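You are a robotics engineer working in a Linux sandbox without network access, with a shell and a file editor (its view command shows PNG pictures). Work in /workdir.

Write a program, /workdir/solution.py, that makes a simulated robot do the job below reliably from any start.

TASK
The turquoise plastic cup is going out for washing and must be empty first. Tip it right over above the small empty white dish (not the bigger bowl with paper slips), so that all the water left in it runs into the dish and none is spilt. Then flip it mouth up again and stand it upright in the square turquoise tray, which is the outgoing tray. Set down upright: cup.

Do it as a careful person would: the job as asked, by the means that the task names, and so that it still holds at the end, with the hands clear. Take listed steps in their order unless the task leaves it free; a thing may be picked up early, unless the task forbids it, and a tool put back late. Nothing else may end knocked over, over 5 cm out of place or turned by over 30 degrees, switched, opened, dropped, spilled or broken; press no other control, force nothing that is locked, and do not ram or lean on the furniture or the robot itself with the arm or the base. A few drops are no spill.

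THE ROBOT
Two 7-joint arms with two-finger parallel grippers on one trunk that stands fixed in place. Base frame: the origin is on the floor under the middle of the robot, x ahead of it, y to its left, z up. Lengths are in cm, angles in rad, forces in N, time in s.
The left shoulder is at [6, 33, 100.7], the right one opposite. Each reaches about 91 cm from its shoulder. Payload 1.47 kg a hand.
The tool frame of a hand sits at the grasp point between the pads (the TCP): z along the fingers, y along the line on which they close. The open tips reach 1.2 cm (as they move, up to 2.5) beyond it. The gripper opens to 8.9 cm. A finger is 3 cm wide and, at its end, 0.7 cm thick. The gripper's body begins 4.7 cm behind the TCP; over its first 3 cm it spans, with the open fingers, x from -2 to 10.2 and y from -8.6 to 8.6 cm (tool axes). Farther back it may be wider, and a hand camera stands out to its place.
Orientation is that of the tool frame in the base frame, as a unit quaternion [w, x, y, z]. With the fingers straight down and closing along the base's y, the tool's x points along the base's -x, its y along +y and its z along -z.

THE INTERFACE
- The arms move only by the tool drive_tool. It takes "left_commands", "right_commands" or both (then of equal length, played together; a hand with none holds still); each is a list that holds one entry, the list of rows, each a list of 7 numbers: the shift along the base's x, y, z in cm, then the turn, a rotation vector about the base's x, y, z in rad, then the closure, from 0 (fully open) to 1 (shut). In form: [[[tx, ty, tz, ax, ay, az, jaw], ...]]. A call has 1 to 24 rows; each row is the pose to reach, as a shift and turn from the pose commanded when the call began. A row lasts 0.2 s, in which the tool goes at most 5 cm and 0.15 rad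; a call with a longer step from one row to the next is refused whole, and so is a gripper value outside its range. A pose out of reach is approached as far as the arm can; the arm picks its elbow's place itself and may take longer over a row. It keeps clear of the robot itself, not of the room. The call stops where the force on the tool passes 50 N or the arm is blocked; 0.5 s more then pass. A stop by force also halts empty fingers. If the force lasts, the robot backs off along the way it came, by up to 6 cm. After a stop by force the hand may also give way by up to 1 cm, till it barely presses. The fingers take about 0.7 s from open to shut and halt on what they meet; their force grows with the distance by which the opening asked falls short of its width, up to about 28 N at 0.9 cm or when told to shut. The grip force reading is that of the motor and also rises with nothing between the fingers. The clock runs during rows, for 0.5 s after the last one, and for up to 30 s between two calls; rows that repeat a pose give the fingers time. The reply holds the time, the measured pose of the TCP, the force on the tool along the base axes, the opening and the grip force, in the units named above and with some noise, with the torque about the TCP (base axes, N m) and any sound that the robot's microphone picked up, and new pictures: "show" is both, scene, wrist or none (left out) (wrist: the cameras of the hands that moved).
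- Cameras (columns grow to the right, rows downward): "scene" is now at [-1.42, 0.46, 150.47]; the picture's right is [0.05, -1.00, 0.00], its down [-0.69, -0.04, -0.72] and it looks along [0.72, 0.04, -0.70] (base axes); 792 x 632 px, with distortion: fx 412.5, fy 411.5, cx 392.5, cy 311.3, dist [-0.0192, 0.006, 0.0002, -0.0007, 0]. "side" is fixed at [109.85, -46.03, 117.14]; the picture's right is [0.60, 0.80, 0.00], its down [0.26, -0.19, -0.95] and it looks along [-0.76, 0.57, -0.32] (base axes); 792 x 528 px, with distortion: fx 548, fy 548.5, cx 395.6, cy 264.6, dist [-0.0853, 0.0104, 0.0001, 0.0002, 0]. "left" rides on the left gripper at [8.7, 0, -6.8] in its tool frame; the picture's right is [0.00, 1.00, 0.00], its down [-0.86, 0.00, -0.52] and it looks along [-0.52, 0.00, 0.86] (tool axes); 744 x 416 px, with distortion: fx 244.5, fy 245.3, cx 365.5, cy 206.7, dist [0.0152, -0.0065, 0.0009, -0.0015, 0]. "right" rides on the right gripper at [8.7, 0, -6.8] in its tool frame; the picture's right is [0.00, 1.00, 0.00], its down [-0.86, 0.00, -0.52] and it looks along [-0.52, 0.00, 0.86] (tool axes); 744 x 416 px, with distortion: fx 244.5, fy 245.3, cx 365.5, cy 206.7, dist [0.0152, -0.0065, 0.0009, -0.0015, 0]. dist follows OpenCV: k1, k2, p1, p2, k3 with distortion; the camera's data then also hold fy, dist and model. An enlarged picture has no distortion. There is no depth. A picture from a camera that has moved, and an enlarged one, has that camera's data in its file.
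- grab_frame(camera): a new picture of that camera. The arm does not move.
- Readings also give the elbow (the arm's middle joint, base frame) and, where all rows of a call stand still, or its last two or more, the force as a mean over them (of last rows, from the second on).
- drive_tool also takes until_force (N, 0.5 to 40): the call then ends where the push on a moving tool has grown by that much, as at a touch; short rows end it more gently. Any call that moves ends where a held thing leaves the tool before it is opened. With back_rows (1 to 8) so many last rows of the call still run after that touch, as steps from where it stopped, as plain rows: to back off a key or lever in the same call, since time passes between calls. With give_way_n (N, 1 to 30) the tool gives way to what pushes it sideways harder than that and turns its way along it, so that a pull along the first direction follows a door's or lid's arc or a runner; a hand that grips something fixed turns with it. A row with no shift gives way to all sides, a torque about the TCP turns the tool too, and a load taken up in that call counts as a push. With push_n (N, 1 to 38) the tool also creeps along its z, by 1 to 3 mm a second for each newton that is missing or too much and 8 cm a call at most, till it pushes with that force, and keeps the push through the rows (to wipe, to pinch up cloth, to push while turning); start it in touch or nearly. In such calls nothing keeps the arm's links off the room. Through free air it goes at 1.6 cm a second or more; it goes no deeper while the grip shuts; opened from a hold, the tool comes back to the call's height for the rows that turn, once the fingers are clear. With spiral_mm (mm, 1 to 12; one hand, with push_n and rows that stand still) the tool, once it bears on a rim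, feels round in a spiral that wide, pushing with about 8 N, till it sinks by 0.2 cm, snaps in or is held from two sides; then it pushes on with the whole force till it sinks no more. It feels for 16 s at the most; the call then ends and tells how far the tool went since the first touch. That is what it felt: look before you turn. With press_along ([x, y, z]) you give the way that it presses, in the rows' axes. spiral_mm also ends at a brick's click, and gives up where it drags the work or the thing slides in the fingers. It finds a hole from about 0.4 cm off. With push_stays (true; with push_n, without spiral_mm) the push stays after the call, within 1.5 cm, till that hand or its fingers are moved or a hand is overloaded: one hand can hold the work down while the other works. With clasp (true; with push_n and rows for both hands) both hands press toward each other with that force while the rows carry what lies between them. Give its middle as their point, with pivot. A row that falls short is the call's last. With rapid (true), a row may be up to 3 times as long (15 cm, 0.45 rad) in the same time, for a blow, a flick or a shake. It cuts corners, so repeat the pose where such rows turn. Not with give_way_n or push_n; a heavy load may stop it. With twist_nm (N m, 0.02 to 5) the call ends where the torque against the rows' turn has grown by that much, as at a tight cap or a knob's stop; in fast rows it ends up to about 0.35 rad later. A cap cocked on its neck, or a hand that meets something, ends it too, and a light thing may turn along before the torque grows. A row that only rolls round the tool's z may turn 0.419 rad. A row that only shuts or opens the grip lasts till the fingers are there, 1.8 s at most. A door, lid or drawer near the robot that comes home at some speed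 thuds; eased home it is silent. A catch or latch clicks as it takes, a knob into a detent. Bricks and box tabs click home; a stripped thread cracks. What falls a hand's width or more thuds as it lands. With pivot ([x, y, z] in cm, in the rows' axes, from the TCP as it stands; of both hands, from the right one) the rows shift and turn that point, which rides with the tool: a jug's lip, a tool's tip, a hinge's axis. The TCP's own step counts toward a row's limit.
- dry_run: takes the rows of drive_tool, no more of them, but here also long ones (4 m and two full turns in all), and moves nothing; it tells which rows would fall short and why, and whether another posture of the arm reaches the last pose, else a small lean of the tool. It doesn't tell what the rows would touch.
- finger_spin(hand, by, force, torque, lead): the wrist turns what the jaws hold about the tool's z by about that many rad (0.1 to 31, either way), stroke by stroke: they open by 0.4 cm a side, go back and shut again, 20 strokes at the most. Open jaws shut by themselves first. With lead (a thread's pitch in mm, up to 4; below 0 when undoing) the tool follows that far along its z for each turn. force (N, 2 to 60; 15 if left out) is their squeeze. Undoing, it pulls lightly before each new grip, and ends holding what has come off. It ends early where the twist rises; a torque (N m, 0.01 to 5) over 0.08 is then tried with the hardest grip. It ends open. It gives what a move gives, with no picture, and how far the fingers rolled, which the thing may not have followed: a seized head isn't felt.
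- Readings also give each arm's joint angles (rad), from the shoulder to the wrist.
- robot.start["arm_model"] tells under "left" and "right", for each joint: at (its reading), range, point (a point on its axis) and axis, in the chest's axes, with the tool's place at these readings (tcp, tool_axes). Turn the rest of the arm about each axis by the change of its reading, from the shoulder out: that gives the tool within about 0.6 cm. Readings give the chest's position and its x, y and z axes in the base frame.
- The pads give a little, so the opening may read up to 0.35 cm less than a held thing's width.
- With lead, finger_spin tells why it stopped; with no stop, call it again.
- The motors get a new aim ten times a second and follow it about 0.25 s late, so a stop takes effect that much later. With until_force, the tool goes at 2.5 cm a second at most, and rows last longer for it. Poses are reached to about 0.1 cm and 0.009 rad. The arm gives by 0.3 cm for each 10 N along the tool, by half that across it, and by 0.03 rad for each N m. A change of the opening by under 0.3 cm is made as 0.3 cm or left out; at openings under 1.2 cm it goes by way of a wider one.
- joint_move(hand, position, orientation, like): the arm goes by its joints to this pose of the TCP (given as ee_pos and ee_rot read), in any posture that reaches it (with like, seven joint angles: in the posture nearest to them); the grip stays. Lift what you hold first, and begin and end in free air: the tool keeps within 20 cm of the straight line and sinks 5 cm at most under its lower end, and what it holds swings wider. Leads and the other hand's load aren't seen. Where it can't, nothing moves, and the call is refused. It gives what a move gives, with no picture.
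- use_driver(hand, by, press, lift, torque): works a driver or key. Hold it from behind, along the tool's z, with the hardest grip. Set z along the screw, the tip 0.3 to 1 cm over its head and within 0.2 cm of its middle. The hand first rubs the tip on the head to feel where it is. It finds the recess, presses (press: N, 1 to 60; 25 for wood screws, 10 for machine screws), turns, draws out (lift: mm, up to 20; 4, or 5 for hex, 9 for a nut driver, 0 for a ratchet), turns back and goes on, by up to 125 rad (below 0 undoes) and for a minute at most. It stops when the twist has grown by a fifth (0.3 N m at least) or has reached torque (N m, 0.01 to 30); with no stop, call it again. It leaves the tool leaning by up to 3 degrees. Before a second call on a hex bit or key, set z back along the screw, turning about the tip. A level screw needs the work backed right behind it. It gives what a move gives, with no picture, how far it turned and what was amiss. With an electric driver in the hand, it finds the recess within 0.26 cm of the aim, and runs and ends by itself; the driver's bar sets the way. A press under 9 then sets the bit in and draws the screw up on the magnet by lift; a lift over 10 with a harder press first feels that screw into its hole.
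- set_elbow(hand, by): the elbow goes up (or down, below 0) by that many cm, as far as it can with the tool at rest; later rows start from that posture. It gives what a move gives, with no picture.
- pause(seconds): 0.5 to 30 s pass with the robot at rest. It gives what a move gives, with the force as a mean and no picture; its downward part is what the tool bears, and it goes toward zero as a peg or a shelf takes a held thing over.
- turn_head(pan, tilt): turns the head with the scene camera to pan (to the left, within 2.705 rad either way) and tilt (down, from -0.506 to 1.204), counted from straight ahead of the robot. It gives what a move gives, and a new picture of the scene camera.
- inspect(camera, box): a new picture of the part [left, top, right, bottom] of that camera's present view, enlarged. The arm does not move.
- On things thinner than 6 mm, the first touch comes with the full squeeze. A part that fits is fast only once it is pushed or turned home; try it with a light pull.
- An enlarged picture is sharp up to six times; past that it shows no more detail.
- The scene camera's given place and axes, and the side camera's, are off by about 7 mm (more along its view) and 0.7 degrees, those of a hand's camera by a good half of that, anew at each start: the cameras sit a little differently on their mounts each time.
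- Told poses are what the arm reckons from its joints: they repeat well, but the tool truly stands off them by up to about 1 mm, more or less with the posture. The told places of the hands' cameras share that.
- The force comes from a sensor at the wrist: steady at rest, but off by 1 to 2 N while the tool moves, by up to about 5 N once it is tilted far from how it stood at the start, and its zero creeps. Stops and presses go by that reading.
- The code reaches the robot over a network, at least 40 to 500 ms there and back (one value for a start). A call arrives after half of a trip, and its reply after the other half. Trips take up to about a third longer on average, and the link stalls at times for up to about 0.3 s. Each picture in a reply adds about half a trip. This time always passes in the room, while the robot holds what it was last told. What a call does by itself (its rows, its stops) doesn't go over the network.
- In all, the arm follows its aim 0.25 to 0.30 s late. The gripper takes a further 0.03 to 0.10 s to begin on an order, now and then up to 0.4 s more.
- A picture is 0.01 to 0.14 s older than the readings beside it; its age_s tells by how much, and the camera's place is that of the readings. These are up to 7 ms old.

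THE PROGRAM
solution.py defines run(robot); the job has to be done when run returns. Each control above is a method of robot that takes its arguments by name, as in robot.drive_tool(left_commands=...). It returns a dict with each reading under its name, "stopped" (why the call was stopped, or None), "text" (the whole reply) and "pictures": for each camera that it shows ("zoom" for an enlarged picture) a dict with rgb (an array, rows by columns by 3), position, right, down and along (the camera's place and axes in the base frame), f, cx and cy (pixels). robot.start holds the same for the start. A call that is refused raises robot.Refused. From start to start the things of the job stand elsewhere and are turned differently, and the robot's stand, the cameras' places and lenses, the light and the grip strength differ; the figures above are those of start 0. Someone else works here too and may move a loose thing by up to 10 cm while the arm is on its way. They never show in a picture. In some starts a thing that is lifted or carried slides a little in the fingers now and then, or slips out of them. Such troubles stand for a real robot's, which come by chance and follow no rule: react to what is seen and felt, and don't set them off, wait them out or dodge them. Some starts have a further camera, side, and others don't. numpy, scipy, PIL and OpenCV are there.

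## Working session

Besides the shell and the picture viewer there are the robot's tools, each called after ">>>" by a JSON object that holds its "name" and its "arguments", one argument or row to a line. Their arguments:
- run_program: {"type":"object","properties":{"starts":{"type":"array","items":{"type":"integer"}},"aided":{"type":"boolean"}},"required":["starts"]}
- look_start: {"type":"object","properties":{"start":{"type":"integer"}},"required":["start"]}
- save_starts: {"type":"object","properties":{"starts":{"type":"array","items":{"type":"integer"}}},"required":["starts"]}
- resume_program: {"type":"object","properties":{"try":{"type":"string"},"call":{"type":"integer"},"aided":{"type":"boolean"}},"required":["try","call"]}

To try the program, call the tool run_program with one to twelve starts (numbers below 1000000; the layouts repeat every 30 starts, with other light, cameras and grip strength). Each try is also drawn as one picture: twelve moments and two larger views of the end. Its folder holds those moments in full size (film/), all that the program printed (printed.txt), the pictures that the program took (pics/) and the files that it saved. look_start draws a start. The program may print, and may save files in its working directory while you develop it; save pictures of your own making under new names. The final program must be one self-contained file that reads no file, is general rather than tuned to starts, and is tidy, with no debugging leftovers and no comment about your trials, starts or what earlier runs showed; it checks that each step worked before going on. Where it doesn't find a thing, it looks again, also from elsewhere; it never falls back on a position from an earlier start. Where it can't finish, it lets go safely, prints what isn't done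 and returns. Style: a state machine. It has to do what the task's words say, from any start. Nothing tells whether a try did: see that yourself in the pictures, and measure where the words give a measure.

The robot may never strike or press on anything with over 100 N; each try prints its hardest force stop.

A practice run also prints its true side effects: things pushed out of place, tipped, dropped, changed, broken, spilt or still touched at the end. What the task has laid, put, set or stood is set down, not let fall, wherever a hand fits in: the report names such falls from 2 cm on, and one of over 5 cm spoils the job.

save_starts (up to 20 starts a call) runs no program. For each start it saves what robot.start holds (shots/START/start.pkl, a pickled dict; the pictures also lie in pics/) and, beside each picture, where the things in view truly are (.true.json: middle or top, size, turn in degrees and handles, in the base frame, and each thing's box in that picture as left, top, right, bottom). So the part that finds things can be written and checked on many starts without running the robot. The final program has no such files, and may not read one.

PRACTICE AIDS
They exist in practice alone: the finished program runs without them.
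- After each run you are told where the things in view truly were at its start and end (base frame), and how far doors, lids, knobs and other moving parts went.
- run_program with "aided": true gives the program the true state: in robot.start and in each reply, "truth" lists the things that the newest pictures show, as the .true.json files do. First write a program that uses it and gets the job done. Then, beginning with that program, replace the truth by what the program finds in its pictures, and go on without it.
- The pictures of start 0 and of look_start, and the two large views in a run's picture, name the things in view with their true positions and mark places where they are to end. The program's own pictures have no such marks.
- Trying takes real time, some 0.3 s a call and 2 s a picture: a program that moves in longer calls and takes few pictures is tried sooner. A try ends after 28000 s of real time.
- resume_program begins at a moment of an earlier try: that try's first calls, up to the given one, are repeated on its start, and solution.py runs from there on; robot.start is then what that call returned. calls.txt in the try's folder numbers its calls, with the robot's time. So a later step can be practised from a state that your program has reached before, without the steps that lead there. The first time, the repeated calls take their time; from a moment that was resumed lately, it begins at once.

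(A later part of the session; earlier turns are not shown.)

```bash
cd /workdir; cat > summ.py <<'E'
import json,pickle,glob,sys,numpy as np,os
def truth(s):
    th={}
    for f in glob.glob(f'shots/{s}/pics/*.true.json'):
        for t in json.load(open(f))['things']:
            k=t['name']
            if k=='scrap tray':
                if 'top' in t: th['tray']=t['top'][:2]+[t['yaw']]
            elif k=='brush water cup': th['cup']=t['centre'][:2]
            elif k=='white sorting dish': th['dish']=t['centre'][:2]
            elif k=='purple tasselled tag': th['tag']=t['centre'][:2]
    return th
if __name__=='__main__':
  for s in sorted(int(x) for x in os.listdir('shots')):
    th=truth(s)
    st=pickle.load(open(f'shots/{s}/start.pkl','rb'))
    print(s,'side' in st['pictures'],th.get('cup'),th.get('dish'),th.get('tray'),th.get('tag'),'d=%.1f'%np.hypot(*(np.array(th['cup'])-th['dish'])), st['left_ee_pos'],st['right_ee_pos'],round(st['chest position'][2]))
E
python3 summ.py; python3 -c "
from PIL import Image
im=Image.new('RGB',(792*2,632*2))
for i,k in enumerate([13,14,15,16]):
    im.paste(Image.open(f'shots/{k}/pics/000_scene.png').resize((792,632)),((i%2)*792,(i//2)*632))
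im.save(f'pics/m13.png')
"
```

```text
0 True [70.9, 6.9] [52.4, 18.0] [55.1, -15.8, -144.0] [61.0, 40.5] d=21.6 [35.22, 17.21, 111.23] [35.76, -16.06, 114.76] 101
1 True [50.0, 17.8] [63.9, 3.0] [77.0, -13.9, -110.0] None d=20.3 [33.06, 20.92, 116.87] [38.15, -8.8, 112.48] 101
2 True [80.6, 18.0] [64.9, 14.3] [57.1, -16.2, -7.0] None d=16.1 [33.62, 20.05, 116.37] [37.89, -9.94, 108.39] 101
3 True [51.2, -0.4] [75.5, 4.3] [52.2, -20.5, -149.0] None d=24.8 [36.58, 13.91, 111.45] [36.42, -14.5, 111.51] 101
4 True [60.1, 19.8] [77.8, 24.2] [56.7, -14.5, 143.0] None d=18.2 [30.76, 24.23, 115.14] [38.37, -7.67, 112.78] 101
5 True [55.0, 2.5] [74.4, 3.1] [58.3, -29.1, 65.0] None d=19.4 [35.89, 15.64, 111.98] [40.83, -21.84, 107.82] 101
6 True [63.1, 11.1] [84.8, 30.1] [64.6, -12.4, -92.0] None d=28.8 [37.19, 27.54, 112.03] [38.33, -8.14, 112.67] 101
7 True [68.9, 9.2] [63.9, 24.2] [82.5, -10.4, -167.0] None d=15.8 [35.23, 17.11, 111.05] [36.98, -12.9, 107.84] 101
8 True [67.5, 7.4] [85.4, 24.1] [65.5, -26.6, -13.0] None d=24.5 [34.37, 18.78, 113.63] [36.07, -15.21, 113.8] 101
9 True [60.5, 25.6] [76.1, 29.5] [68.3, -12.9, -74.0] None d=16.1 [31.94, 22.76, 115.71] [38.57, -6.93, 108.53] 101
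10 True [65.3, 6.7] [79.1, 15.5] [66.5, -31.4, 114.0] None d=16.4 [36.29, 14.76, 109.33] [34.77, -17.98, 114.15] 101
11 True [73.4, 7.0] [76.9, 26.9] [61.5, -10.5, -78.0] None d=20.2 [34.79, 17.96, 112.52] [37.38, -11.61, 117.02] 101
12 True [74.9, 0.6] [60.2, 0.5] [55.8, -22.4, -90.0] None d=14.7 [36.87, 13.16, 112.05] [40.64, -22.16, 108.36] 101
13 True [60.7, 7.7] [90.7, 6.0] [63.8, -25.6, -4.0] None d=30.0 [37.51, 11.24, 113.44] [35.11, -17.3, 114.72] 101
14 True [55.3, 19.4] [86.3, 8.6] [60.4, -18.0, 93.0] None d=32.8 [33.84, 19.71, 112.27] [37.82, -10.21, 116.6] 101
15 True [34.2, 0.0] [36.7, 19.6] [74.0, -18.6, -94.0] [41.0, 35.5] d=19.8 [36.87, 13.26, 109.85] [36.1, -15.12, 111.9] 101
16 True [58.1, -4.9] [57.2, 9.7] [86.5, -18.8, 11.0] [66.0, 35.5] d=14.6 [42.35, 18.54, 106.68] [40.98, -21.5, 108.19] 101
17 True [68.1, -2.6] [60.4, 22.5] [54.1, -22.5, 23.0] None d=26.3 [35.53, 16.46, 116.49] [36.52, -14.11, 113.24] 101
18 True [56.5, 22.4] [89.6, 20.5] [61.4, -10.4, -5.0] None d=33.2 [35.57, 29.67, 115.8] [38.07, -9.23, 113.06] 101
19 True [68.5, 15.9] [82.0, 17.3] [59.8, -18.3, -147.0] None d=13.6 [35.85, 15.79, 111.82] [44.41, -12.9, 106.28] 101
20 True [56.3, 18.7] [85.8, 19.0] [60.1, -14.9, -155.0] None d=29.5 [34.25, 18.95, 115.29] [37.87, -10.09, 116.91] 101
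21 True [55.1, 14.5] [88.9, 17.1] [63.9, -28.4, -3.0] [66.0, 35.5] d=33.9 [42.56, 18.05, 106.91] [37.41, -11.62, 111.91] 101
22 True [54.9, 14.7] [72.5, 22.0] [55.1, -19.1, 132.0] [61.0, 40.5] d=19.1 [39.01, 24.83, 112.55] [37.39, -11.61, 113.85] 101
23 True [76.8, 9.0] [84.5, 23.9] [69.8, -21.1, -51.0] None d=16.8 [34.32, 18.85, 114.09] [37.88, -9.83, 108.19] 101
24 True [59.6, 0.1] [82.0, 13.7] [55.8, -19.7, 37.0] [61.0, 35.5] d=26.2 [34.89, 17.83, 113.55] [34.44, -18.64, 114.81] 101
25 True [62.5, 11.5] [74.6, 2.1] [71.7, -13.9, 114.0] [61.0, 40.5] d=15.3 [40.53, 22.34, 108.91] [37.28, -12.03, 113.07] 101
26 True [65.7, 0.9] [71.3, 24.3] [56.4, -27.6, 99.0] None d=24.1 [35.07, 17.44, 115.77] [35.83, -15.81, 109.13] 101
27 True [57.7, 4.8] [81.4, 14.5] [60.0, -28.4, -78.0] None d=25.6 [34.76, 18.06, 113.61] [35.37, -16.81, 111.95] 101
28 True [61.3, 17.7] [80.9, 3.7] [76.5, -19.4, -129.0] None d=24.1 [33.33, 62.32, 109.4] [38.03, -9.27, 114.17] 101
29 True [61.7, 7.5] [83.2, -0.4] [52.1, -29.0, 171.0] [61.0, 35.5] d=22.9 [37.43, 11.51, 112.26] [35.48, -16.5, 114.23] 101
30 True [70.9, 6.9] [52.4, 18.0] [55.1, -15.8, -144.0] None d=21.6 [36.45, 14.37, 111.07] [35.9, -15.57, 108.73] 101
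31 True [50.0, 17.8] [63.9, 3.0] [77.0, -13.9, -110.0] None d=20.3 [36.0, 15.46, 111.94] [38.27, -8.08, 114.73] 101
45 True [34.2, 0.0] [36.7, 19.6] [74.0, -18.6, -94.0] [41.0, 35.5] d=19.8 [35.05, 17.47, 111.95] [36.4, -14.31, 113.11] 101
48 True [56.5, 22.4] [89.6, 20.5] [61.4, -10.4, -5.0] [66.0, 45.5] d=33.2 [40.22, 22.93, 109.05] [31.9, -3.67, 115.83] 101
```

View /workdir/pics/m13.png

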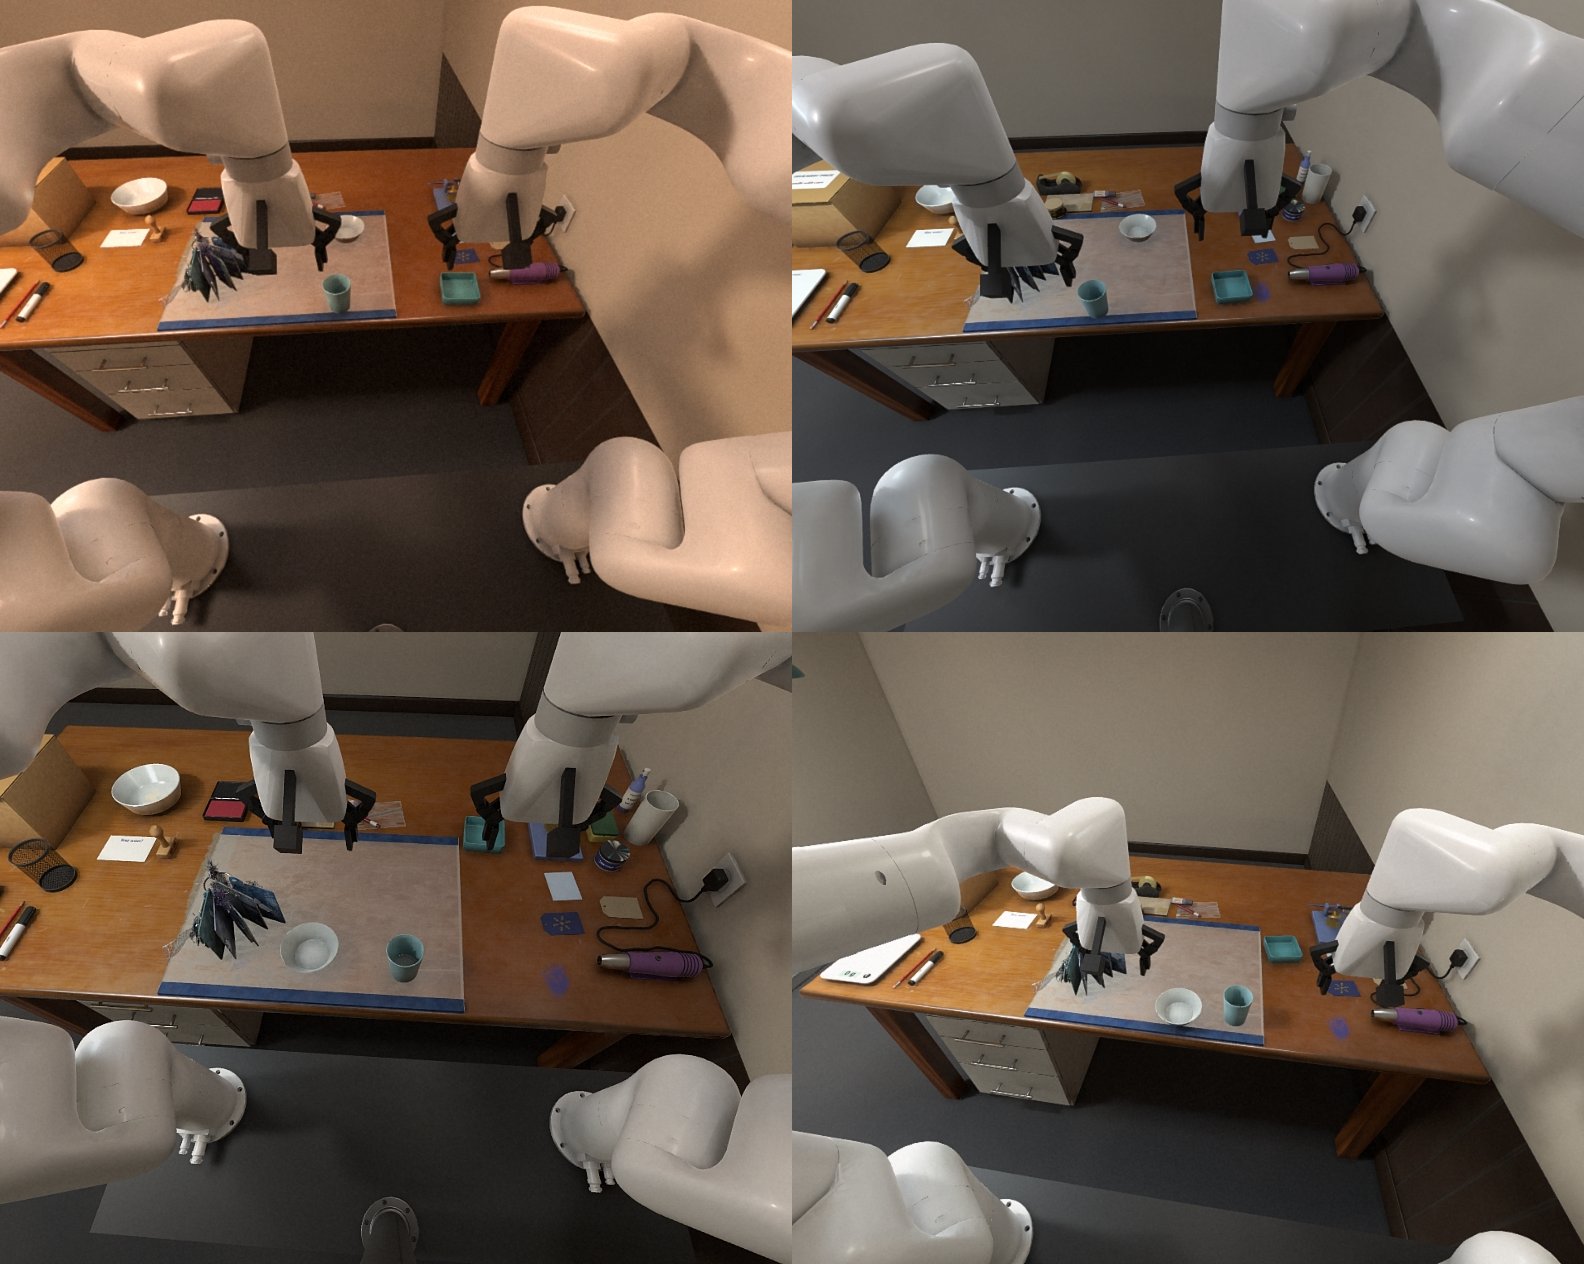

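```bash
cd /workdir; mkdir -p dev; cat > dev/kin.py <<'E'
import numpy as np
from scipy.spatial.transform import Rotation as Rot

def unit(v):
    v=np.asarray(v,float); return v/np.linalg.norm(v,axis=-1,keepdims=True)
def skew(a):
    return np.array([[0,-a[2],a[1]],[a[2],0,-a[0]],[-a[1],a[0],0]],float)
def quat_to_mat(q): return Rot.from_quat([q[1],q[2],q[3],q[0]]).as_matrix()
def mat_to_quat(R):
    x,y,z,w=Rot.from_matrix(R).as_quat(); return [float(w),float(x),float(y),float(z)]
def rot(v): return Rot.from_rotvec(v).as_matrix()
def side_rot(az,pitch):
    z=np.array([np.cos(az)*np.cos(pitch),np.sin(az)*np.cos(pitch),-np.sin(pitch)])
    y=np.array([np.sin(az),-np.cos(az),0.])
    return np.column_stack([np.cross(y,z),y,z])
class Arm:
    def __init__(s,start,hand):
        m=start['arm_model'][hand]
        C=np.array(start['chest axes'],float).T; o=np.array(start['chest position'],float)
        s.q0=np.array(m['at']); s.lo,s.hi=np.array(m['range']).T
        s.pts=np.array(m['point'])@C.T+o; s.ax=unit(np.array(m['axis'])@C.T)
        s.tcp=C@m['tcp']+o; s.R0=Rot.from_matrix(C@np.array(m['tool_axes']).T).as_matrix()
        s.K=np.array([skew(a) for a in s.ax]); s.K2=s.K@s.K
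    def fk(s,q):
        q=np.atleast_2d(q); n=len(q); d=q-s.q0
        R=np.broadcast_to(np.eye(3),(n,3,3)); t=np.zeros((n,3))
        P=np.empty((n,7,3)); A=np.empty((n,7,3))
        for j in range(7):
            P[:,j]=R@s.pts[j]+t; A[:,j]=R@s.ax[j]
            R=R@(np.eye(3)+np.sin(d[:,j])[:,None,None]*s.K[j]+(1-np.cos(d[:,j]))[:,None,None]*s.K2[j])
            t=P[:,j]-R@s.pts[j]
        return R@s.tcp+t,R@s.R0,P,A
    def ik(s,q,p,R,iters=40,margin=0.05,w=20.):
        q=np.atleast_2d(q).copy()
        for _ in range(iters):
            pp,RR,P,A=s.fk(q)
            e=np.concatenate([p-pp,w*Rot.from_matrix(R@RR.transpose(0,2,1)).as_rotvec()],1)
            J=np.concatenate([np.cross(A,pp[:,None]-P),w*A],2).transpose(0,2,1)
            dq=(J.transpose(0,2,1)@np.linalg.solve(J@J.transpose(0,2,1)+1.0*np.eye(6),e[...,None]))[...,0]
            dq*=np.minimum(1,0.4/(np.abs(dq).max(1,keepdims=True)+1e-9))
            q=np.clip(q+dq,s.lo+margin,s.hi-margin)
        pp,RR,P,A=s.fk(q)
        err=np.linalg.norm(p-pp,axis=1)+w*Rot.from_matrix(R@RR.transpose(0,2,1)).magnitude()
        return q,err
E
cat > dev/t1.py <<'E'
import pickle,sys; sys.path.insert(0,'dev')
from kin import *
np.set_printoptions(precision=2,suppress=True,linewidth=200)
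st=pickle.load(open('shots/0/start.pkl','rb'))
for h in ('left','right'):
    a=Arm(st,h); p,R,P,A=a.fk(np.zeros(7)); print(h,p,R,P,A,sep='\n')
a=Arm(st,'right')
rng=np.random.default_rng(0)
for az in (10,30,50):
  q=rng.uniform(a.lo,a.hi,(400,7)); q[:,:4]=a.q0[:4]+rng.normal(0,.4,(400,4))
  q,err=a.ik(q,np.array([70.9,6.9,81.3]),side_rot(np.radians(az),np.radians(15)),60)
  q=q[err<.05]; p,R,P,A=a.fk(q)
  o=np.argsort(q[:,4]); print(az,len(q))
  for i in o[::max(1,len(o)//14)]: print(q[i],P[i,3],P[i,5])
E
python3 dev/t1.py
```

```text
left
[[ -4.08  32.99 188.95]]
[[[-1. -0. -0.]
  [ 0. -1.  0.]
  [-0.  0.  1.]]]
[[[  6.02  32.99 100.72]
  [  6.02  32.99 100.72]
  [  6.01  33.   130.02]
  [ 11.26  32.99 130.02]
  [  3.51  32.99 164.26]
  [  3.51  32.99 164.26]
  [ -4.09  32.99 173.97]]]
[[[ 0.  0. -1.]
  [ 0.  1.  0.]
  [ 0. -0. -1.]
  [ 0.  1. -0.]
  [ 0. -0. -1.]
  [ 0.  1. -0.]
  [ 0. -0. -1.]]]
right
[[ -4.09 -33.01 188.95]]
[[[-1. -0. -0.]
  [ 0. -1. -0.]
  [-0. -0.  1.]]]
[[[  6.   -33.01 100.72]
  [  6.   -33.01 100.72]
  [  6.01 -33.01 130.02]
  [ 11.25 -33.02 130.02]
  [  3.51 -33.02 164.27]
  [  3.51 -33.02 164.27]
  [ -4.09 -33.01 173.97]]]
[[[ 0.  0.  1.]
  [ 0.  1.  0.]
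  [ 0.  0.  1.]
  [ 0.  1. -0.]
  [ 0.  0.  1.]
  [ 0.  1.  0.]
  [-0. -0.  1.]]]
10 322
[ 2.89 -1.58 -1.85  1.64 -3.    1.17  1.77] [ 35.61 -35.44  98.86] [49.1  -4.51 89.13]
[ 3.   -1.32 -2.08  1.62 -2.83  1.1   2.01] [ 35.36 -32.45 105.6 ] [49.45 -3.88 90.81]
[ 0.65  0.9  -0.01  1.52 -2.4   0.7   2.67] [ 26.92 -17.26 114.87] [49.75 -0.34 94.22]
[ 0.85  0.93 -0.28  1.5  -2.34  0.59  2.8 ] [ 24.54 -14.06 114.25] [49.68  0.61 94.61]
[ 1.03  1.   -0.52  1.46 -2.29  0.48  2.94] [ 22.29 -11.24 112.85] [49.58  1.62 94.88]
[ 1.27  1.22 -0.95  1.38 -2.24  0.24 -3.  ] [ 18.43  -6.92 107.87] [49.16  4.13 94.95]
[ 1.27  1.22 -0.95  1.38 -2.24  0.24 -3.  ] [ 18.43  -6.92 107.87] [49.16  4.13 94.95]
[ 1.39  1.56 -1.12  1.61  0.41 -0.41  1.02] [15.79 -4.96 98.84] [47.54 -3.81 83.87]
[ 1.32  1.46 -0.92  1.54  0.71 -0.46  0.56] [ 17.48  -5.55 100.86] [46.49 -1.52 81.48]
[-1.9  -1.39  2.36  1.48  0.83 -0.52  0.31] [ 19.01  -6.28 102.24] [45.97  0.18 80.69]
[ 0.92  1.25 -0.23  1.35  0.87 -0.76 -0.26] [ 24.82 -10.36 105.1 ] [45.21  4.38 80.6 ]
[ 1.1   1.31 -0.54  1.41  0.9  -0.63  0.01] [ 21.64  -7.9  103.99] [45.49  2.37 80.35]
[ 1.41  1.7  -1.33  1.15  3.   -0.06 -1.4 ] [15.61 -5.28 95.76] [45.79 10.07 86.41]
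[ 1.41  1.7  -1.33  1.15  3.   -0.06 -1.4 ] [15.61 -5.28 95.76] [45.79 10.07 86.41]
30 104
[ 1.26  1.97 -1.69  1.56 -0.05 -0.86  1.95] [19.36 -8.73 89.85] [ 54.41 -10.75  90.44]
[ 1.14  1.45 -1.01  1.57  0.01 -0.85  1.05] [ 22.3   -8.11 101.34] [ 52.71 -11.22  84.05]
[ 1.04  1.33 -0.79  1.57  0.02 -0.85  0.79] [ 24.03  -9.56 104.06] [ 51.75 -10.39  82.52]
[ 0.99  1.29 -0.69  1.57  0.03 -0.85  0.68] [ 24.84 -10.37 105.04] [51.31 -9.92 81.98]
[ 0.94  1.25 -0.6   1.57  0.03 -0.86  0.58] [ 25.59 -11.19 105.82] [50.91 -9.44 81.54]
[ 0.88  1.22 -0.5   1.57  0.04 -0.86  0.47] [ 26.41 -12.14 106.53] [50.47 -8.9  81.16]
[ 0.83  1.19 -0.41  1.57  0.04 -0.86  0.38] [ 27.15 -13.05 107.06] [50.08 -8.37 80.87]
[ 0.8   1.18 -0.36  1.56  0.05 -0.86  0.32] [ 27.58 -13.59 107.31] [49.85 -8.05 80.73]
[ 0.74  1.17 -0.27  1.56  0.05 -0.86  0.24] [ 28.25 -14.49 107.64] [49.5  -7.54 80.56]
[ 0.7   1.16 -0.21  1.56  0.05 -0.87  0.17] [ 28.78 -15.21 107.83] [49.23 -7.12 80.46]
[ 0.65  1.15 -0.12  1.56  0.05 -0.87  0.09] [ 29.4  -16.11 107.99] [48.91 -6.61 80.38]
[ 0.62  1.15 -0.08  1.56  0.06 -0.87  0.05] [ 29.69 -16.54 108.04] [48.77 -6.37 80.36]
[ 0.56  1.14  0.02  1.56  0.06 -0.87 -0.05] [ 30.45 -17.7  108.07] [48.38 -5.71 80.36]
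[ 0.49  1.15  0.13  1.56  0.06 -0.87 -0.14] [ 31.17 -18.87 107.96] [48.02 -5.05 80.43]
[ 0.42  1.16  0.23  1.56  0.06 -0.88 -0.25] [ 31.89 -20.09 107.72] [47.67 -4.36 80.57]
50 341
[-0.35  1.72  1.35  1.24 -3.    0.05  1.38] [ 34.85 -38.    95.36] [ 61.04 -16.45  86.27]
[-0.35  1.72  1.35  1.24 -3.    0.05  1.38] [ 34.85 -38.    95.36] [ 61.04 -16.45  86.27]
[-0.35  1.72  1.35  1.24 -3.    0.05  1.38] [ 34.85 -38.    95.36] [ 61.04 -16.45  86.27]
[ 2.74 -1.97 -1.61  1.33 -2.54  0.16  0.6 ] [ 32.74 -38.82  89.  ] [ 57.83 -15.37  81.64]
[ 0.41  1.22 -0.1   1.37 -0.67 -0.89  0.42] [ 33.07 -21.75 105.9 ] [ 56.82 -14.75  81.  ]
[ 0.56  1.26 -0.36  1.33 -0.59 -0.97  0.62] [ 31.85 -18.88 104.98] [ 57.93 -15.43  81.71]
[ 0.66  1.31 -0.54  1.31 -0.53 -1.02  0.76] [ 30.93 -17.04 103.86] [ 58.67 -15.82  82.37]
[ 2.91 -1.5  -2.11  1.61 -0.41 -0.5  -0.91] [ 35.67 -35.45 100.26] [50.2  -8.43 83.19]
[ 2.81 -1.81 -1.6   1.62  0.3  -0.49 -2.05] [ 34.59 -37.28  93.6 ] [51.   -6.34 91.08]
[-0.09  1.12  0.79  1.43  2.42  0.34  3.  ] [ 34.2  -31.81 110.19] [ 57.62 -10.54  94.96]
[-0.09  1.12  0.79  1.43  2.42  0.34  3.  ] [ 34.2  -31.81 110.19] [ 57.62 -10.54  94.96]
[ 2.89 -1.36 -2.04  1.33  2.54  0.16  2.54] [ 35.42 -35.67 104.42] [ 59.92 -12.9   93.72]
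[ 0.81  0.94 -0.42  1.57  2.6   0.82 -2.49] [ 25.84 -15.35 114.17] [53.04 -7.2  93.51]
[ 0.94  1.   -0.6   1.59  2.65  0.88 -2.38] [ 24.22 -12.91 112.97] [52.47 -6.9  92.99]
[ 1.22  1.24 -0.98  1.62  2.82  1.01 -2.09] [ 20.04  -7.67 107.57] [51.14 -6.38 91.32]
```

```bash
cd /workdir; cat > dev/xp.py <<'E'
import sys,pickle; sys.path.insert(0,'/workdir/dev')
from kin import *
from scipy.spatial.transform import Slerp
np.set_printoptions(precision=2,suppress=True,linewidth=200)
class H:
    def __init__(s,robot,hand):
        s.r=robot; s.h=hand; s.last=robot.start; s.jaw=0.; s.log=[]
    def pose(s): return np.array(s.last[s.h+'_ee_pos']),quat_to_mat(s.last[s.h+'_ee_rot'])
    def q(s): return np.array(s.last[s.h+'_joint angles'])
    def note(s,tag=''):
        l=s.last;h=s.h
        print(tag,'t',l['time_s'],'p',l[h+'_ee_pos'],'q',s.q(),'F',l[h+'_contact_force'],'T',l[h+'_torque'],'w',l[h+'_gripper_width'],l[h+'_finger_force'],l['stopped'])
        s.log.append({k:v for k,v in l.items() if k not in('pictures',)})
    def rows(s,poses):
        p0,R0=s.pose()
        return [[*map(float,p-p0),*map(float,Rot.from_matrix(R@R0.T).as_rotvec()),s.jaw] for p,R in poses]
    def drive(s,poses,tag='',**k):
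        for i in range(0,len(poses),20):
            s.last=s.r.drive_tool(**{s.h+'_commands':[s.rows(poses[i:i+20])]},**k); s.note(tag)
        return s.last
    def line(s,p,R=None,step=3.,ang=.12,start=None):
        p0,R0=start or s.pose(); R=R0 if R is None else R; p=np.array(p,float)
        v=Rot.from_matrix(R@R0.T).as_rotvec()
        n=max(1,int(np.ceil(max(np.linalg.norm(p-p0)/step,np.linalg.norm(v)/ang))))
        return [(p0+(p-p0)*k/n,rot(v*k/n)@R0) for k in range(1,n+1)]
    def go(s,p,R=None,step=3.,tag='',**k): return s.drive(s.line(p,R,step),tag,**k)
    def jm(s,p,R,like):
        s.last=s.r.joint_move(hand=s.h,position=list(map(float,p)),orientation=mat_to_quat(R),like=list(map(float,like))); s.note('jm')
def tr(r,name):
    for t in r['truth']:
        if t['name']==name and 'centre' in t: return t
E
cat > solution.py <<'E'
import sys; sys.path.insert(0,'/workdir/dev')
from xp import *
def run(robot):
    st=robot.start
    cup=np.array([70.9,6.9,75.6]); dish=np.array([52.4,18.0,75.6]); tray=np.array([55.1,-15.8,75.4])
    L=H(robot,'left'); A=H(robot,'right'); arm=Arm(st,'right')
    L.go([30,55,118],tag='L')
    az=np.radians(10); ph=np.radians(15); R=side_rot(az,ph); g=cup+[0,0,5.6]
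    p=g-10*R[:,2]+[0,0,15]
    q,err=arm.ik(np.array([.65,.9,0,1.52,-2.4,.7,2.67]),p,R); print(q,err)
    A.jm(p,R,q[0]); print(A.last['text'])
    A.go(g-10*R[:,2],tag='pre',show='both'); robot.grab_frame(camera='side')
    A.go(g,step=2,tag='in',show='wrist')
    A.jaw=1.; A.drive([A.pose()],'grip',show='wrist'); print(A.last['text']); robot.grab_frame(camera='side')
    A.go(g+[0,0,8],step=1.5,tag='lift',show='wrist'); print(tr(A.last,'brush water cup'))
    A.last=robot.pause(seconds=1); A.note('pause')
    az2=np.radians(25); R2=side_rot(az2,ph); a=np.array([np.cos(az2),np.sin(az2),0]); d=np.array([-a[1],a[0],0])
    def pose(th):
        Q=rot(-a*th); deg=np.degrees(th)
        h=np.interp(deg,[0,45,70,90,120,180],[13.6,11.5,9.5,8.5,9,11])
        o=np.interp(deg,[0,110,180],[-1.5,-1.,-2.5])
        lip=dish+o*d+[0,0,h]
        return lip-Q@(3.5*d+np.array([0,0,8.5-5.6])),Q@R2
    A.go(*pose(0),step=2,tag='over',show='both')
    prev=0
    for deg in (30,45,60,75,90,110,140,180):
        A.drive([pose(np.radians(x)) for x in np.arange(prev+2.5,deg+.1,2.5)],'pour%d'%deg,show='wrist'); prev=deg
        r=robot.grab_frame(camera='side'); print(tr(r,'brush water cup'),tr(r,'white sorting dish'))
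    print(A.last['text'])
    A.drive([pose(np.radians(x)) for x in np.arange(174,-1,-6)],'back')
    R3=side_rot(np.radians(0),ph)
    A.go(tray+[0,0,5.6+6],R3,tag='tray',show='both')
    A.go(tray+[0,0,5.6+1.2],R3,tag='down')
    A.go(tray+[0,0,5.6-.8],R3,step=.25,tag='touch',until_force=3,show='wrist'); print(A.last['text']); robot.grab_frame(camera='side')
    A.jaw=0.; A.drive([A.pose()],'open')
    p,R=A.pose(); A.go(p-9*R[:,2],tag='out',show='both')
    A.go(p-9*R[:,2]+[0,0,12],tag='up')
    pickle.dump(A.log,open('log.pkl','wb'))
E
```

```text
(no output)
```

>>> {"name": "run_program", "arguments": {
  "starts": [0],
  "aided": true
}}

```text
start 0: the program ran to its end; ended at 66 s after 35 calls; force stops 0; side effects: sorting dish was pushed out of place; picture: runs/003_start0/film.png
truly, at the start (base frame, cm): brush water cup middle [70.9, 6.9, 79.9], turned -40.0 degrees; white sorting dish middle [52.4, 18.0, 77.4], turned -139.0 degrees; scrap tray top [55.1, -15.8, 75.4], turned -144.0 degrees; scrap tray middle [55.1, -15.8, 76.5], turned -144.0 degrees; purple tasselled tag middle [61.0, 40.5, 83.2], turned -90.0 degrees
truly, at the end (base frame, cm): brush water cup middle [55.0, -15.8, 79.7], turned -51.0 degrees; white sorting dish middle [54.4, 19.0, 77.4], turned -98.0 degrees; scrap tray top [55.1, -15.8, 75.4], turned -144.0 degrees; scrap tray middle [55.1, -15.8, 76.5], turned -144.0 degrees; navy powdered tag middle [68.5, -30.0, 75.1], turned 6.0 degrees; button middle [58.0, -46.0, 79.9], slid to -0.0 (shut 0.0, open 0.2); embossing heat tool middle [58.0, -45.4, 77.6], turned -90.0 degrees; pale blue seal card middle [79.5, -32.0, 75.1], turned -83.0 degrees; plain chipboard tag middle [74.0, -44.5,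 75.1], turned 0.0 degrees
truly, parts that move: blue album back cover turns from 0 (shut) to 120 (open) degrees: 0 at the start, 0 to 0 on the way, 0 at the end; pale blue album page turns from 0 (shut) to 120 (open) degrees: 0 at the start, 0 to 0 on the way, 0 at the end; pocket album page turns from 0 (shut) to 120 (open) degrees: 0 at the start, 0 to 0 on the way, 0 at the end; silver yarn wrap turns from 0 (shut) to 170 (open) degrees: 0 at the start, 0 to 0 on the way, 0 at the end; long yarn tassel turns from 0 (shut) to 190 (open) degrees: -0 at the start, -0 to -0 on the way, -0 at the end; thick yarn strands turns from 0 (shut) to 170 (open) degrees: -0 at the start, -0 to -0 on the way, -0 at the end; teal album cover turns from 0 (shut) to 150 (open) degrees: -0 at the start, -0 to -0 on the way, -0 at the end; pen button slides from 0 (shut) to 4 (open) mm: -0 at the start, -0 to -0 on the way, -0 at the end
-2.372, 1.286, -0.063]
right_elbow: [11.71, -8.52, 116.6]
right joints allow a turn about the tool's z of: [3.665, -3.316]
chest position: [0.01, -0.01, 100.72]
chest axes: [[1.0, 0.0, 0.0], [0.0, 1.0, 0.0], [0.0, 0.0, 1.0]]
head pan, tilt: [0.052, 0.77]
back t 52.0 p [54.71, 13.0, 87.5] q [ 1.02  0.6  -0.07  1.96 -2.21  1.02  1.64] F [1.8, -1.2, 0.5] T [-0.03, 0.1, 0.28] w 6.75 28.1 None
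back t 54.7 p [54.43, 13.46, 86.3] q [ 0.78  0.54  0.09  1.99 -2.52  0.8   2.75] F [1.8, -1.3, 0.1] T [-0.01, 0.06, 0.32] w 6.66 24.8 None
tray t 57.5 p [55.15, -15.76, 87.04] q [ 0.58  0.17 -0.07  2.55 -2.52  0.95  2.91] F [0.8, -0.8, 0.3] T [-0.01, 0.04, 0.16] w 6.66 24.6 None
down t 58.9 p [55.07, -15.73, 82.17] q [ 0.64  0.34 -0.1   2.52 -2.54  1.06  3.01] F [0.7, -0.8, 0.1] T [-0.01, 0.01, 0.16] w 6.66 24.8 None
touch t 61.2 p [55.16, -15.83, 80.66] q [ 0.63  0.4  -0.09  2.51 -2.55  1.09  3.03] F [0.9, -0.9, 1.1] T [0.01, 0.06, 0.2] w 6.66 24.5 stopped in row 8 (right hand): the force on the tool changed by as much as was asked; the commanded pose now lies on the row's line, as far along as the tool got
time_s: 61.2
left_ee_pos: [30.04, 55.03, 118.04]
left_ee_rot: [-0.001, 0.001, 1.0, -0.001]
left_contact_force: [-0.2, 0.0, -0.3]
left_torque: [0.0, -0.05, 0.01]
left_gripper_width: 8.9
left_finger_force: 0.1
left_joint angles: [1.173, -1.145, -0.661, 1.728, -0.819, 2.274, -2.885]
left_elbow: [-0.71, 57.31, 116.61]
right_ee_pos: [55.16, -15.83, 80.66]
right_ee_rot: [0.003, 0.793, 0.001, 0.61]
right_contact_force: [0.9, -0.9, 1.1]
right_torque: [0.01, 0.06, 0.2]
right_gripper_width: 6.66
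right_finger_force: 24.5
right_joint angles: [0.632, 0.396, -0.091, 2.506, -2.548, 1.089, 3.028]
right_elbow: [19.32, -23.79, 125.69]
right joints allow a turn about the tool's z of: [0.0, -6.283]
chest position: [0.01, -0.01, 100.72]
chest axes: [[1.0, 0.0, 0.0], [0.0, 1.0, 0.0], [0.0, 0.0, 1.0]]
head pan, tilt: [0.052, 0.77]
stopped in row 8 (right hand): the force on the tool changed by as much as was asked; the commanded pose now lies on the row's line, as far along as the tool got
open t 62.9 p [55.15, -15.84, 80.66] q [ 0.63  0.4  -0.09  2.51 -2.55  1.09  3.03] F [0.8, -0.9, 0.7] T [0.0, 0.07, 0.18] w 8.9 0.1 None
out t 64.4 p [46.45, -15.84, 83.01] q [ 0.71  0.17  0.    2.77 -2.38  1.16  3.  ] F [1.1, -0.9, 0.6] T [0.0, 0.06, 0.19] w 8.9 0.0 None
up t 66.2 p [46.42, -15.86, 94.95] q [ 0.66 -0.32 -0.03  2.81 -2.24  0.83  2.62] F [0.5, -1.2, 0.7] T [0.0, 0.04, 0.22] w 8.9 0.0 None
```

```bash
cd /workdir; ls runs/003_start0 runs/003_start0/pics; grep -E "^(L|jm|pre|in|grip|lift|pause|over|pour|back|\{|\[)" runs/003_start0/printed.txt | cut -c1-330
```

```text
runs/003_start0:
calls.txt
film
film.png
log.pkl
pics
printed.txt
solution.py

runs/003_start0/pics:
000_left.json
000_left.png
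000_right.json
000_right.png
000_scene.json
000_scene.png
000_side.json
000_side.png
004_right.json
004_right.png
004_scene.json
004_scene.png
005_side.json
005_side.png
006_right.json
006_right.png
007_right.json
007_right.png
008_side.json
008_side.png
009_right.json
009_right.png
012_right.json
012_right.png
012_scene.json
012_scene.png
013_right.json
013_right.png
014_side.json
014_side.png
015_right.json
015_right.png
017_side.json
017_side.png
018_right.json
018_right.png
019_side.json
019_side.png
020_right.json
020_right.png
021_side.json
021_side.png
023_right.json
023_right.png
024_side.json
024_side.png
025_right.json
025_right.png
026_side.json
026_side.png
028_right.json
028_right.png
029_side.json
029_side.png
030_right.json
030_right.png
032_side.json
032_side.png
036_right.json
036_right.png
036_scene.json
036_scene.png
038_right.json
038_right.png
039_side.json
039_side.png
042_right.json
042_right.png
042_scene.json
042_scene.png
L t 3.3 p [30.03, 55.06, 118.03] q [ 1.17 -1.15 -0.66  1.73 -0.82  2.27 -2.88] F [0.3, -0.3, 0.1] T [0.04, 0.03, 0.01] w 8.9 0.0 None
[[ 0.73  0.31 -0.02  1.96 -2.17  0.64  2.44]] [0.]
jm t 9.7 p [61.4, 5.26, 98.76] q [ 0.77  0.32 -0.07  1.96 -2.17  0.63  2.44] F [1.1, -1.3, 0.6] T [-0.01, 0.07, 0.25] w 8.9 0.1 None
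pre t 11.5 p [61.4, 5.22, 83.87] q [ 0.75  0.62 -0.01  1.94 -2.38  0.85  2.74] F [1.0, -0.8, 0.8] T [-0.04, 0.08, 0.2] w 8.9 0.0 None
in t 14.0 p [70.91, 6.9, 81.15] q [ 0.65  0.9  -0.01  1.52 -2.4   0.7   2.67] F [1.2, -1.3, 0.2] T [0.0, 0.0, 0.25] w 8.9 0.0 None
grip t 16.0 p [70.92, 6.82, 81.12] q [ 0.64  0.9  -0.01  1.52 -2.4   0.7   2.67] F [1.3, -1.2, 0.8] T [-0.02, 0.11, 0.25] w 6.72 27.4 None
lift t 18.4 p [70.83, 6.91, 89.22] q [ 0.63  0.73  0.    1.57 -2.31  0.62  2.54] F [1.4, -1.1, -0.3] T [-0.01, 0.03, 0.25] w 6.75 28.0 None
{'name': 'brush water cup', 'centre': [70.7, 6.9, 87.6], 'size': [7.2, 7.0, 8.5], 'yaw': -41.0, 'tilt': 3, 'foot_top_z': [83.2, 92.1]}
pause t 20.3 p [70.83, 6.93, 89.21] q [ 0.63  0.73  0.    1.57 -2.31  0.62  2.54] F [1.1, -1.2, -0.3] T [-0.01, 0.02, 0.24] w 6.75 27.7 None
over t 22.8 p [54.48, 13.51, 86.34] q [ 0.8   0.54  0.07  1.99 -2.52  0.79  2.75] F [1.8, -1.3, -0.2] T [-0.02, 0.08, 0.32] w 6.75 27.5 None
pour30 t 26.2 p [54.97, 12.72, 87.06] q [ 0.91  0.55 -0.01  1.98 -2.34  0.86  2.18] F [1.5, -1.5, -0.1] T [0.0, 0.05, 0.31] w 6.75 28.0 None
{'name': 'brush water cup', 'centre': [55.1, 11.9, 85.6], 'size': [7.2, 7.0, 8.5], 'yaw': -22.0, 'tilt': 30, 'foot_top_z': [79.4, 91.9]} {'name': 'white sorting dish', 'centre': [52.4, 18.0, 77.4], 'size': [12.0, 11.7, 3.6], 'yaw': -139.0, 'tilt': 0, 'foot_top_z': [75.6, 79.2]}
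pour45 t 28.6 p [54.83, 12.67, 87.45] q [ 0.97  0.57 -0.04  1.98 -2.27  0.94  1.9 ] F [1.4, -1.1, 0.0] T [-0.02, 0.06, 0.25] w 6.75 27.5 None
{'name': 'brush water cup', 'centre': [55.2, 11.6, 86.4], 'size': [7.2, 7.0, 8.5], 'yaw': -17.0, 'tilt': 46, 'foot_top_z': [79.8, 92.9]} {'name': 'white sorting dish', 'centre': [52.4, 18.0, 77.4], 'size': [12.0, 11.7, 3.6], 'yaw': -139.0, 'tilt': 0, 'foot_top_z': [75.6, 79.2]}
pour60 t 31.0 p [54.72, 13.02, 87.55] q [ 1.05  0.61 -0.1   1.95 -2.21  1.01  1.65] F [1.6, -1.3, 0.0] T [-0.02, 0.07, 0.27] w 6.75 28.2 None
{'name': 'brush water cup', 'centre': [55.2, 11.7, 86.8], 'size': [7.2, 7.0, 8.5], 'yaw': -8.0, 'tilt': 61, 'foot_top_z': [80.3, 93.2]} {'name': 'white sorting dish', 'centre': [52.4, 18.0, 77.4], 'size': [12.0, 11.7, 3.6], 'yaw': -139.0, 'tilt': 0, 'foot_top_z': [75.6, 79.2]}
pour75 t 33.4 p [54.44, 13.64, 87.41] q [ 1.11  0.65 -0.12  1.93 -2.19  1.09  1.42] F [1.7, -1.2, 0.3] T [-0.05, 0.07, 0.27] w 6.75 27.6 None
{'name': 'brush water cup', 'centre': [55.0, 12.2, 87.1], 'size': [7.2, 7.0, 8.5], 'yaw': 6.0, 'tilt': 76, 'foot_top_z': [81.2, 93.0]} {'name': 'white sorting dish', 'centre': [52.4, 18.0, 77.4], 'size': [12.0, 11.7, 3.6], 'yaw': -139.0, 'tilt': 0, 'foot_top_z': [75.6, 79.2]}
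pour90 t 35.8 p [54.04, 14.34, 87.62] q [ 1.16  0.69 -0.15  1.91 -2.16  1.16  1.19] F [1.7, -1.2, 1.0] T [-0.07, 0.11, 0.27] w 6.75 28.0 None
{'name': 'brush water cup', 'centre': [54.6, 12.8, 87.7], 'size': [7.2, 7.0, 8.5], 'yaw': 23.0, 'tilt': 91, 'foot_top_z': [82.6, 92.7]} {'name': 'white sorting dish', 'centre': [52.4, 18.0, 77.4], 'size': [12.0, 11.7, 3.6], 'yaw': -139.0, 'tilt': 0, 'foot_top_z': [75.6, 79.2]}
pour110 t 38.6 p [53.54, 15.71, 88.69] q [ 1.22  0.74 -0.19  1.88 -2.17  1.24  0.89] F [2.3, -1.1, 1.0] T [-0.09, 0.07, 0.27] w 6.75 27.7 None
{'name': 'brush water cup', 'centre': [54.0, 14.3, 89.3], 'size': [7.2, 7.0, 8.5], 'yaw': 46.0, 'tilt': 111, 'foot_top_z': [83.1, 95.5]} {'name': 'white sorting dish', 'centre': [52.4, 18.0, 77.4], 'size': [12.0, 11.7, 3.6], 'yaw': -139.0, 'tilt': 0, 'foot_top_z': [75.6, 79.2]}
pour140 t 42.2 p [52.75, 17.23, 89.81] q [ 1.31  0.78 -0.28  1.88 -2.23  1.3   0.45] F [2.5, -1.2, 1.1] T [-0.13, 0.05, 0.31] w 6.75 28.4 None
{'name': 'brush water cup', 'centre': [53.1, 16.3, 91.1], 'size': [7.2, 7.0, 8.5], 'yaw': 68.0, 'tilt': 141, 'foot_top_z': [84.6, 97.5]} {'name': 'white sorting dish', 'centre': [52.4, 18.0, 77.4], 'size': [12.0, 11.7, 3.6], 'yaw': -139.0, 'tilt': 0, 'foot_top_z': [75.6, 79.2]}
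pour180 t 46.8 p [52.01, 18.91, 89.44] q [ 1.43  0.84 -0.43  1.9  -2.37  1.29 -0.06] F [3.0, -1.6, 1.4] T [-0.19, 0.03, 0.43] w 6.75 28.0 None
{'name': 'brush water cup', 'centre': [51.9, 18.9, 91.1], 'size': [7.2, 7.0, 8.5], 'yaw': 76.0, 'tilt': 178, 'foot_top_z': [86.6, 95.5]} {'name': 'white sorting dish', 'centre': [54.4, 19.0, 77.4], 'size': [12.0, 11.7, 3.6], 'yaw': -98.0, 'tilt': 0, 'foot_top_z': [75.6, 79.2]}
back t 52.0 p [54.71, 13.0, 87.5] q [ 1.02  0.6  -0.07  1.96 -2.21  1.02  1.64] F [1.8, -1.2, 0.5] T [-0.03, 0.1, 0.28] w 6.75 28.1 None
back t 54.7 p [54.43, 13.46, 86.3] q [ 0.78  0.54  0.09  1.99 -2.52  0.8   2.75] F [1.8, -1.3, 0.1] T [-0.01, 0.06, 0.32] w 6.66 24.8 None
```

View /workdir/runs/003_start0/film.png

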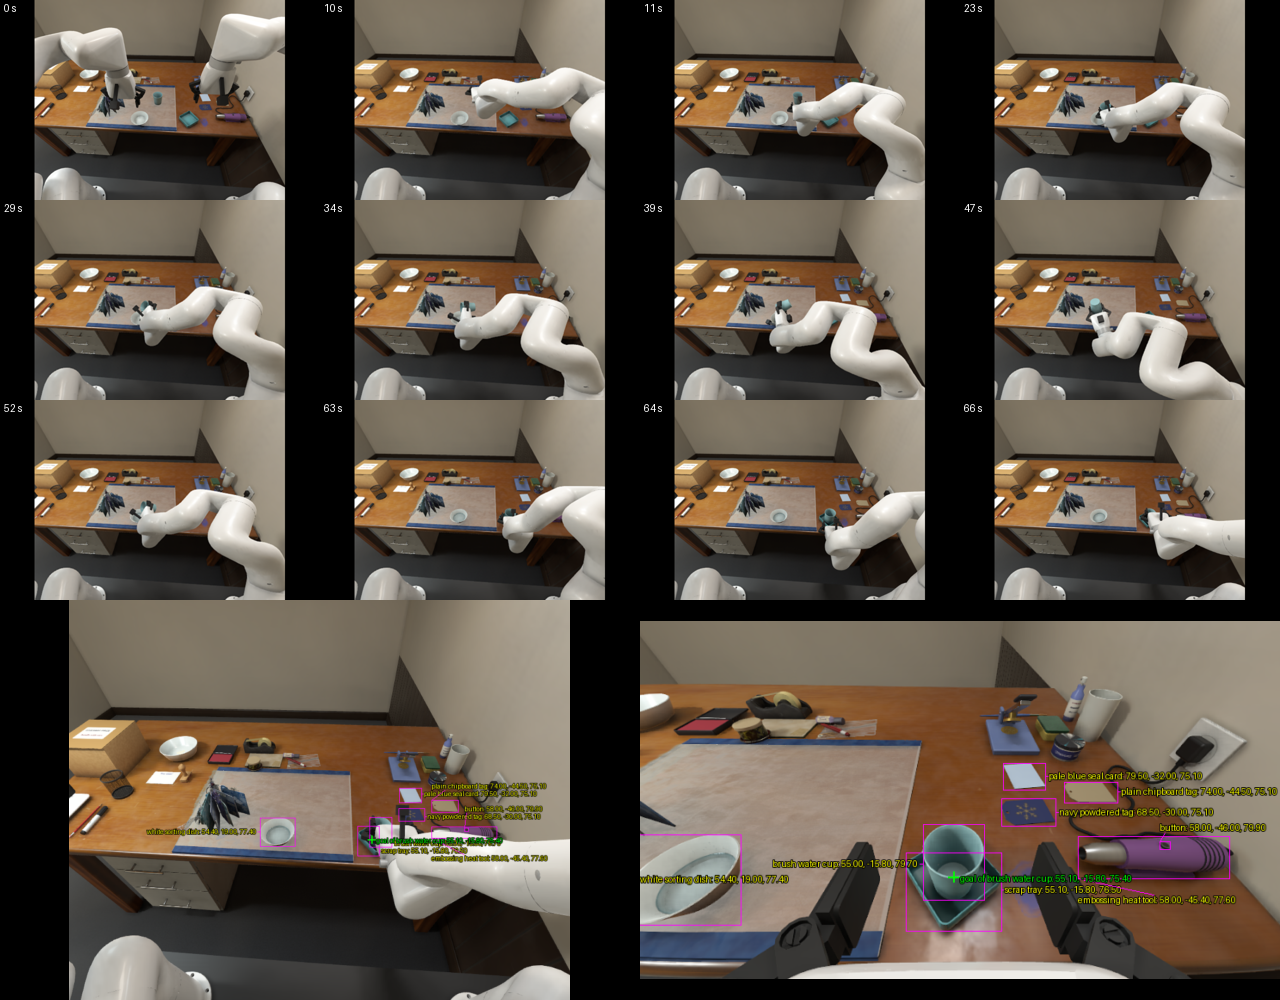

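```bash
cd /workdir; cat > dev/mont.py <<'E'
import sys
from PIL import Image
def mont(files,out,cols,crop=None,scale=1.):
    ims=[Image.open(f).convert('RGB') for f in files]
    if crop: ims=[i.crop(crop) for i in ims]
    w,h=int(ims[0].width*scale),int(ims[0].height*scale)
    M=Image.new('RGB',(w*cols,h*((len(ims)+cols-1)//cols)))
    for k,i in enumerate(ims): M.paste(i.resize((w,h),Image.LANCZOS),(k%cols*w,k//cols*h))
    M.save(out)
E
python3 -c "
import sys; sys.path.insert(0,'dev')
from mont import *
d='runs/003_start0/pics/'
mont([d+'%03d_side.png'%k for k in (5,8,19,24,29,32)],'pics/a.png',3,(220,130,660,460),1.1)
mont([d+'%03d_right.png'%k for k in (4,7,12,18,20,23,30,36)],'pics/b.png',2,None,.9)
"
```

```text
(no output)
```

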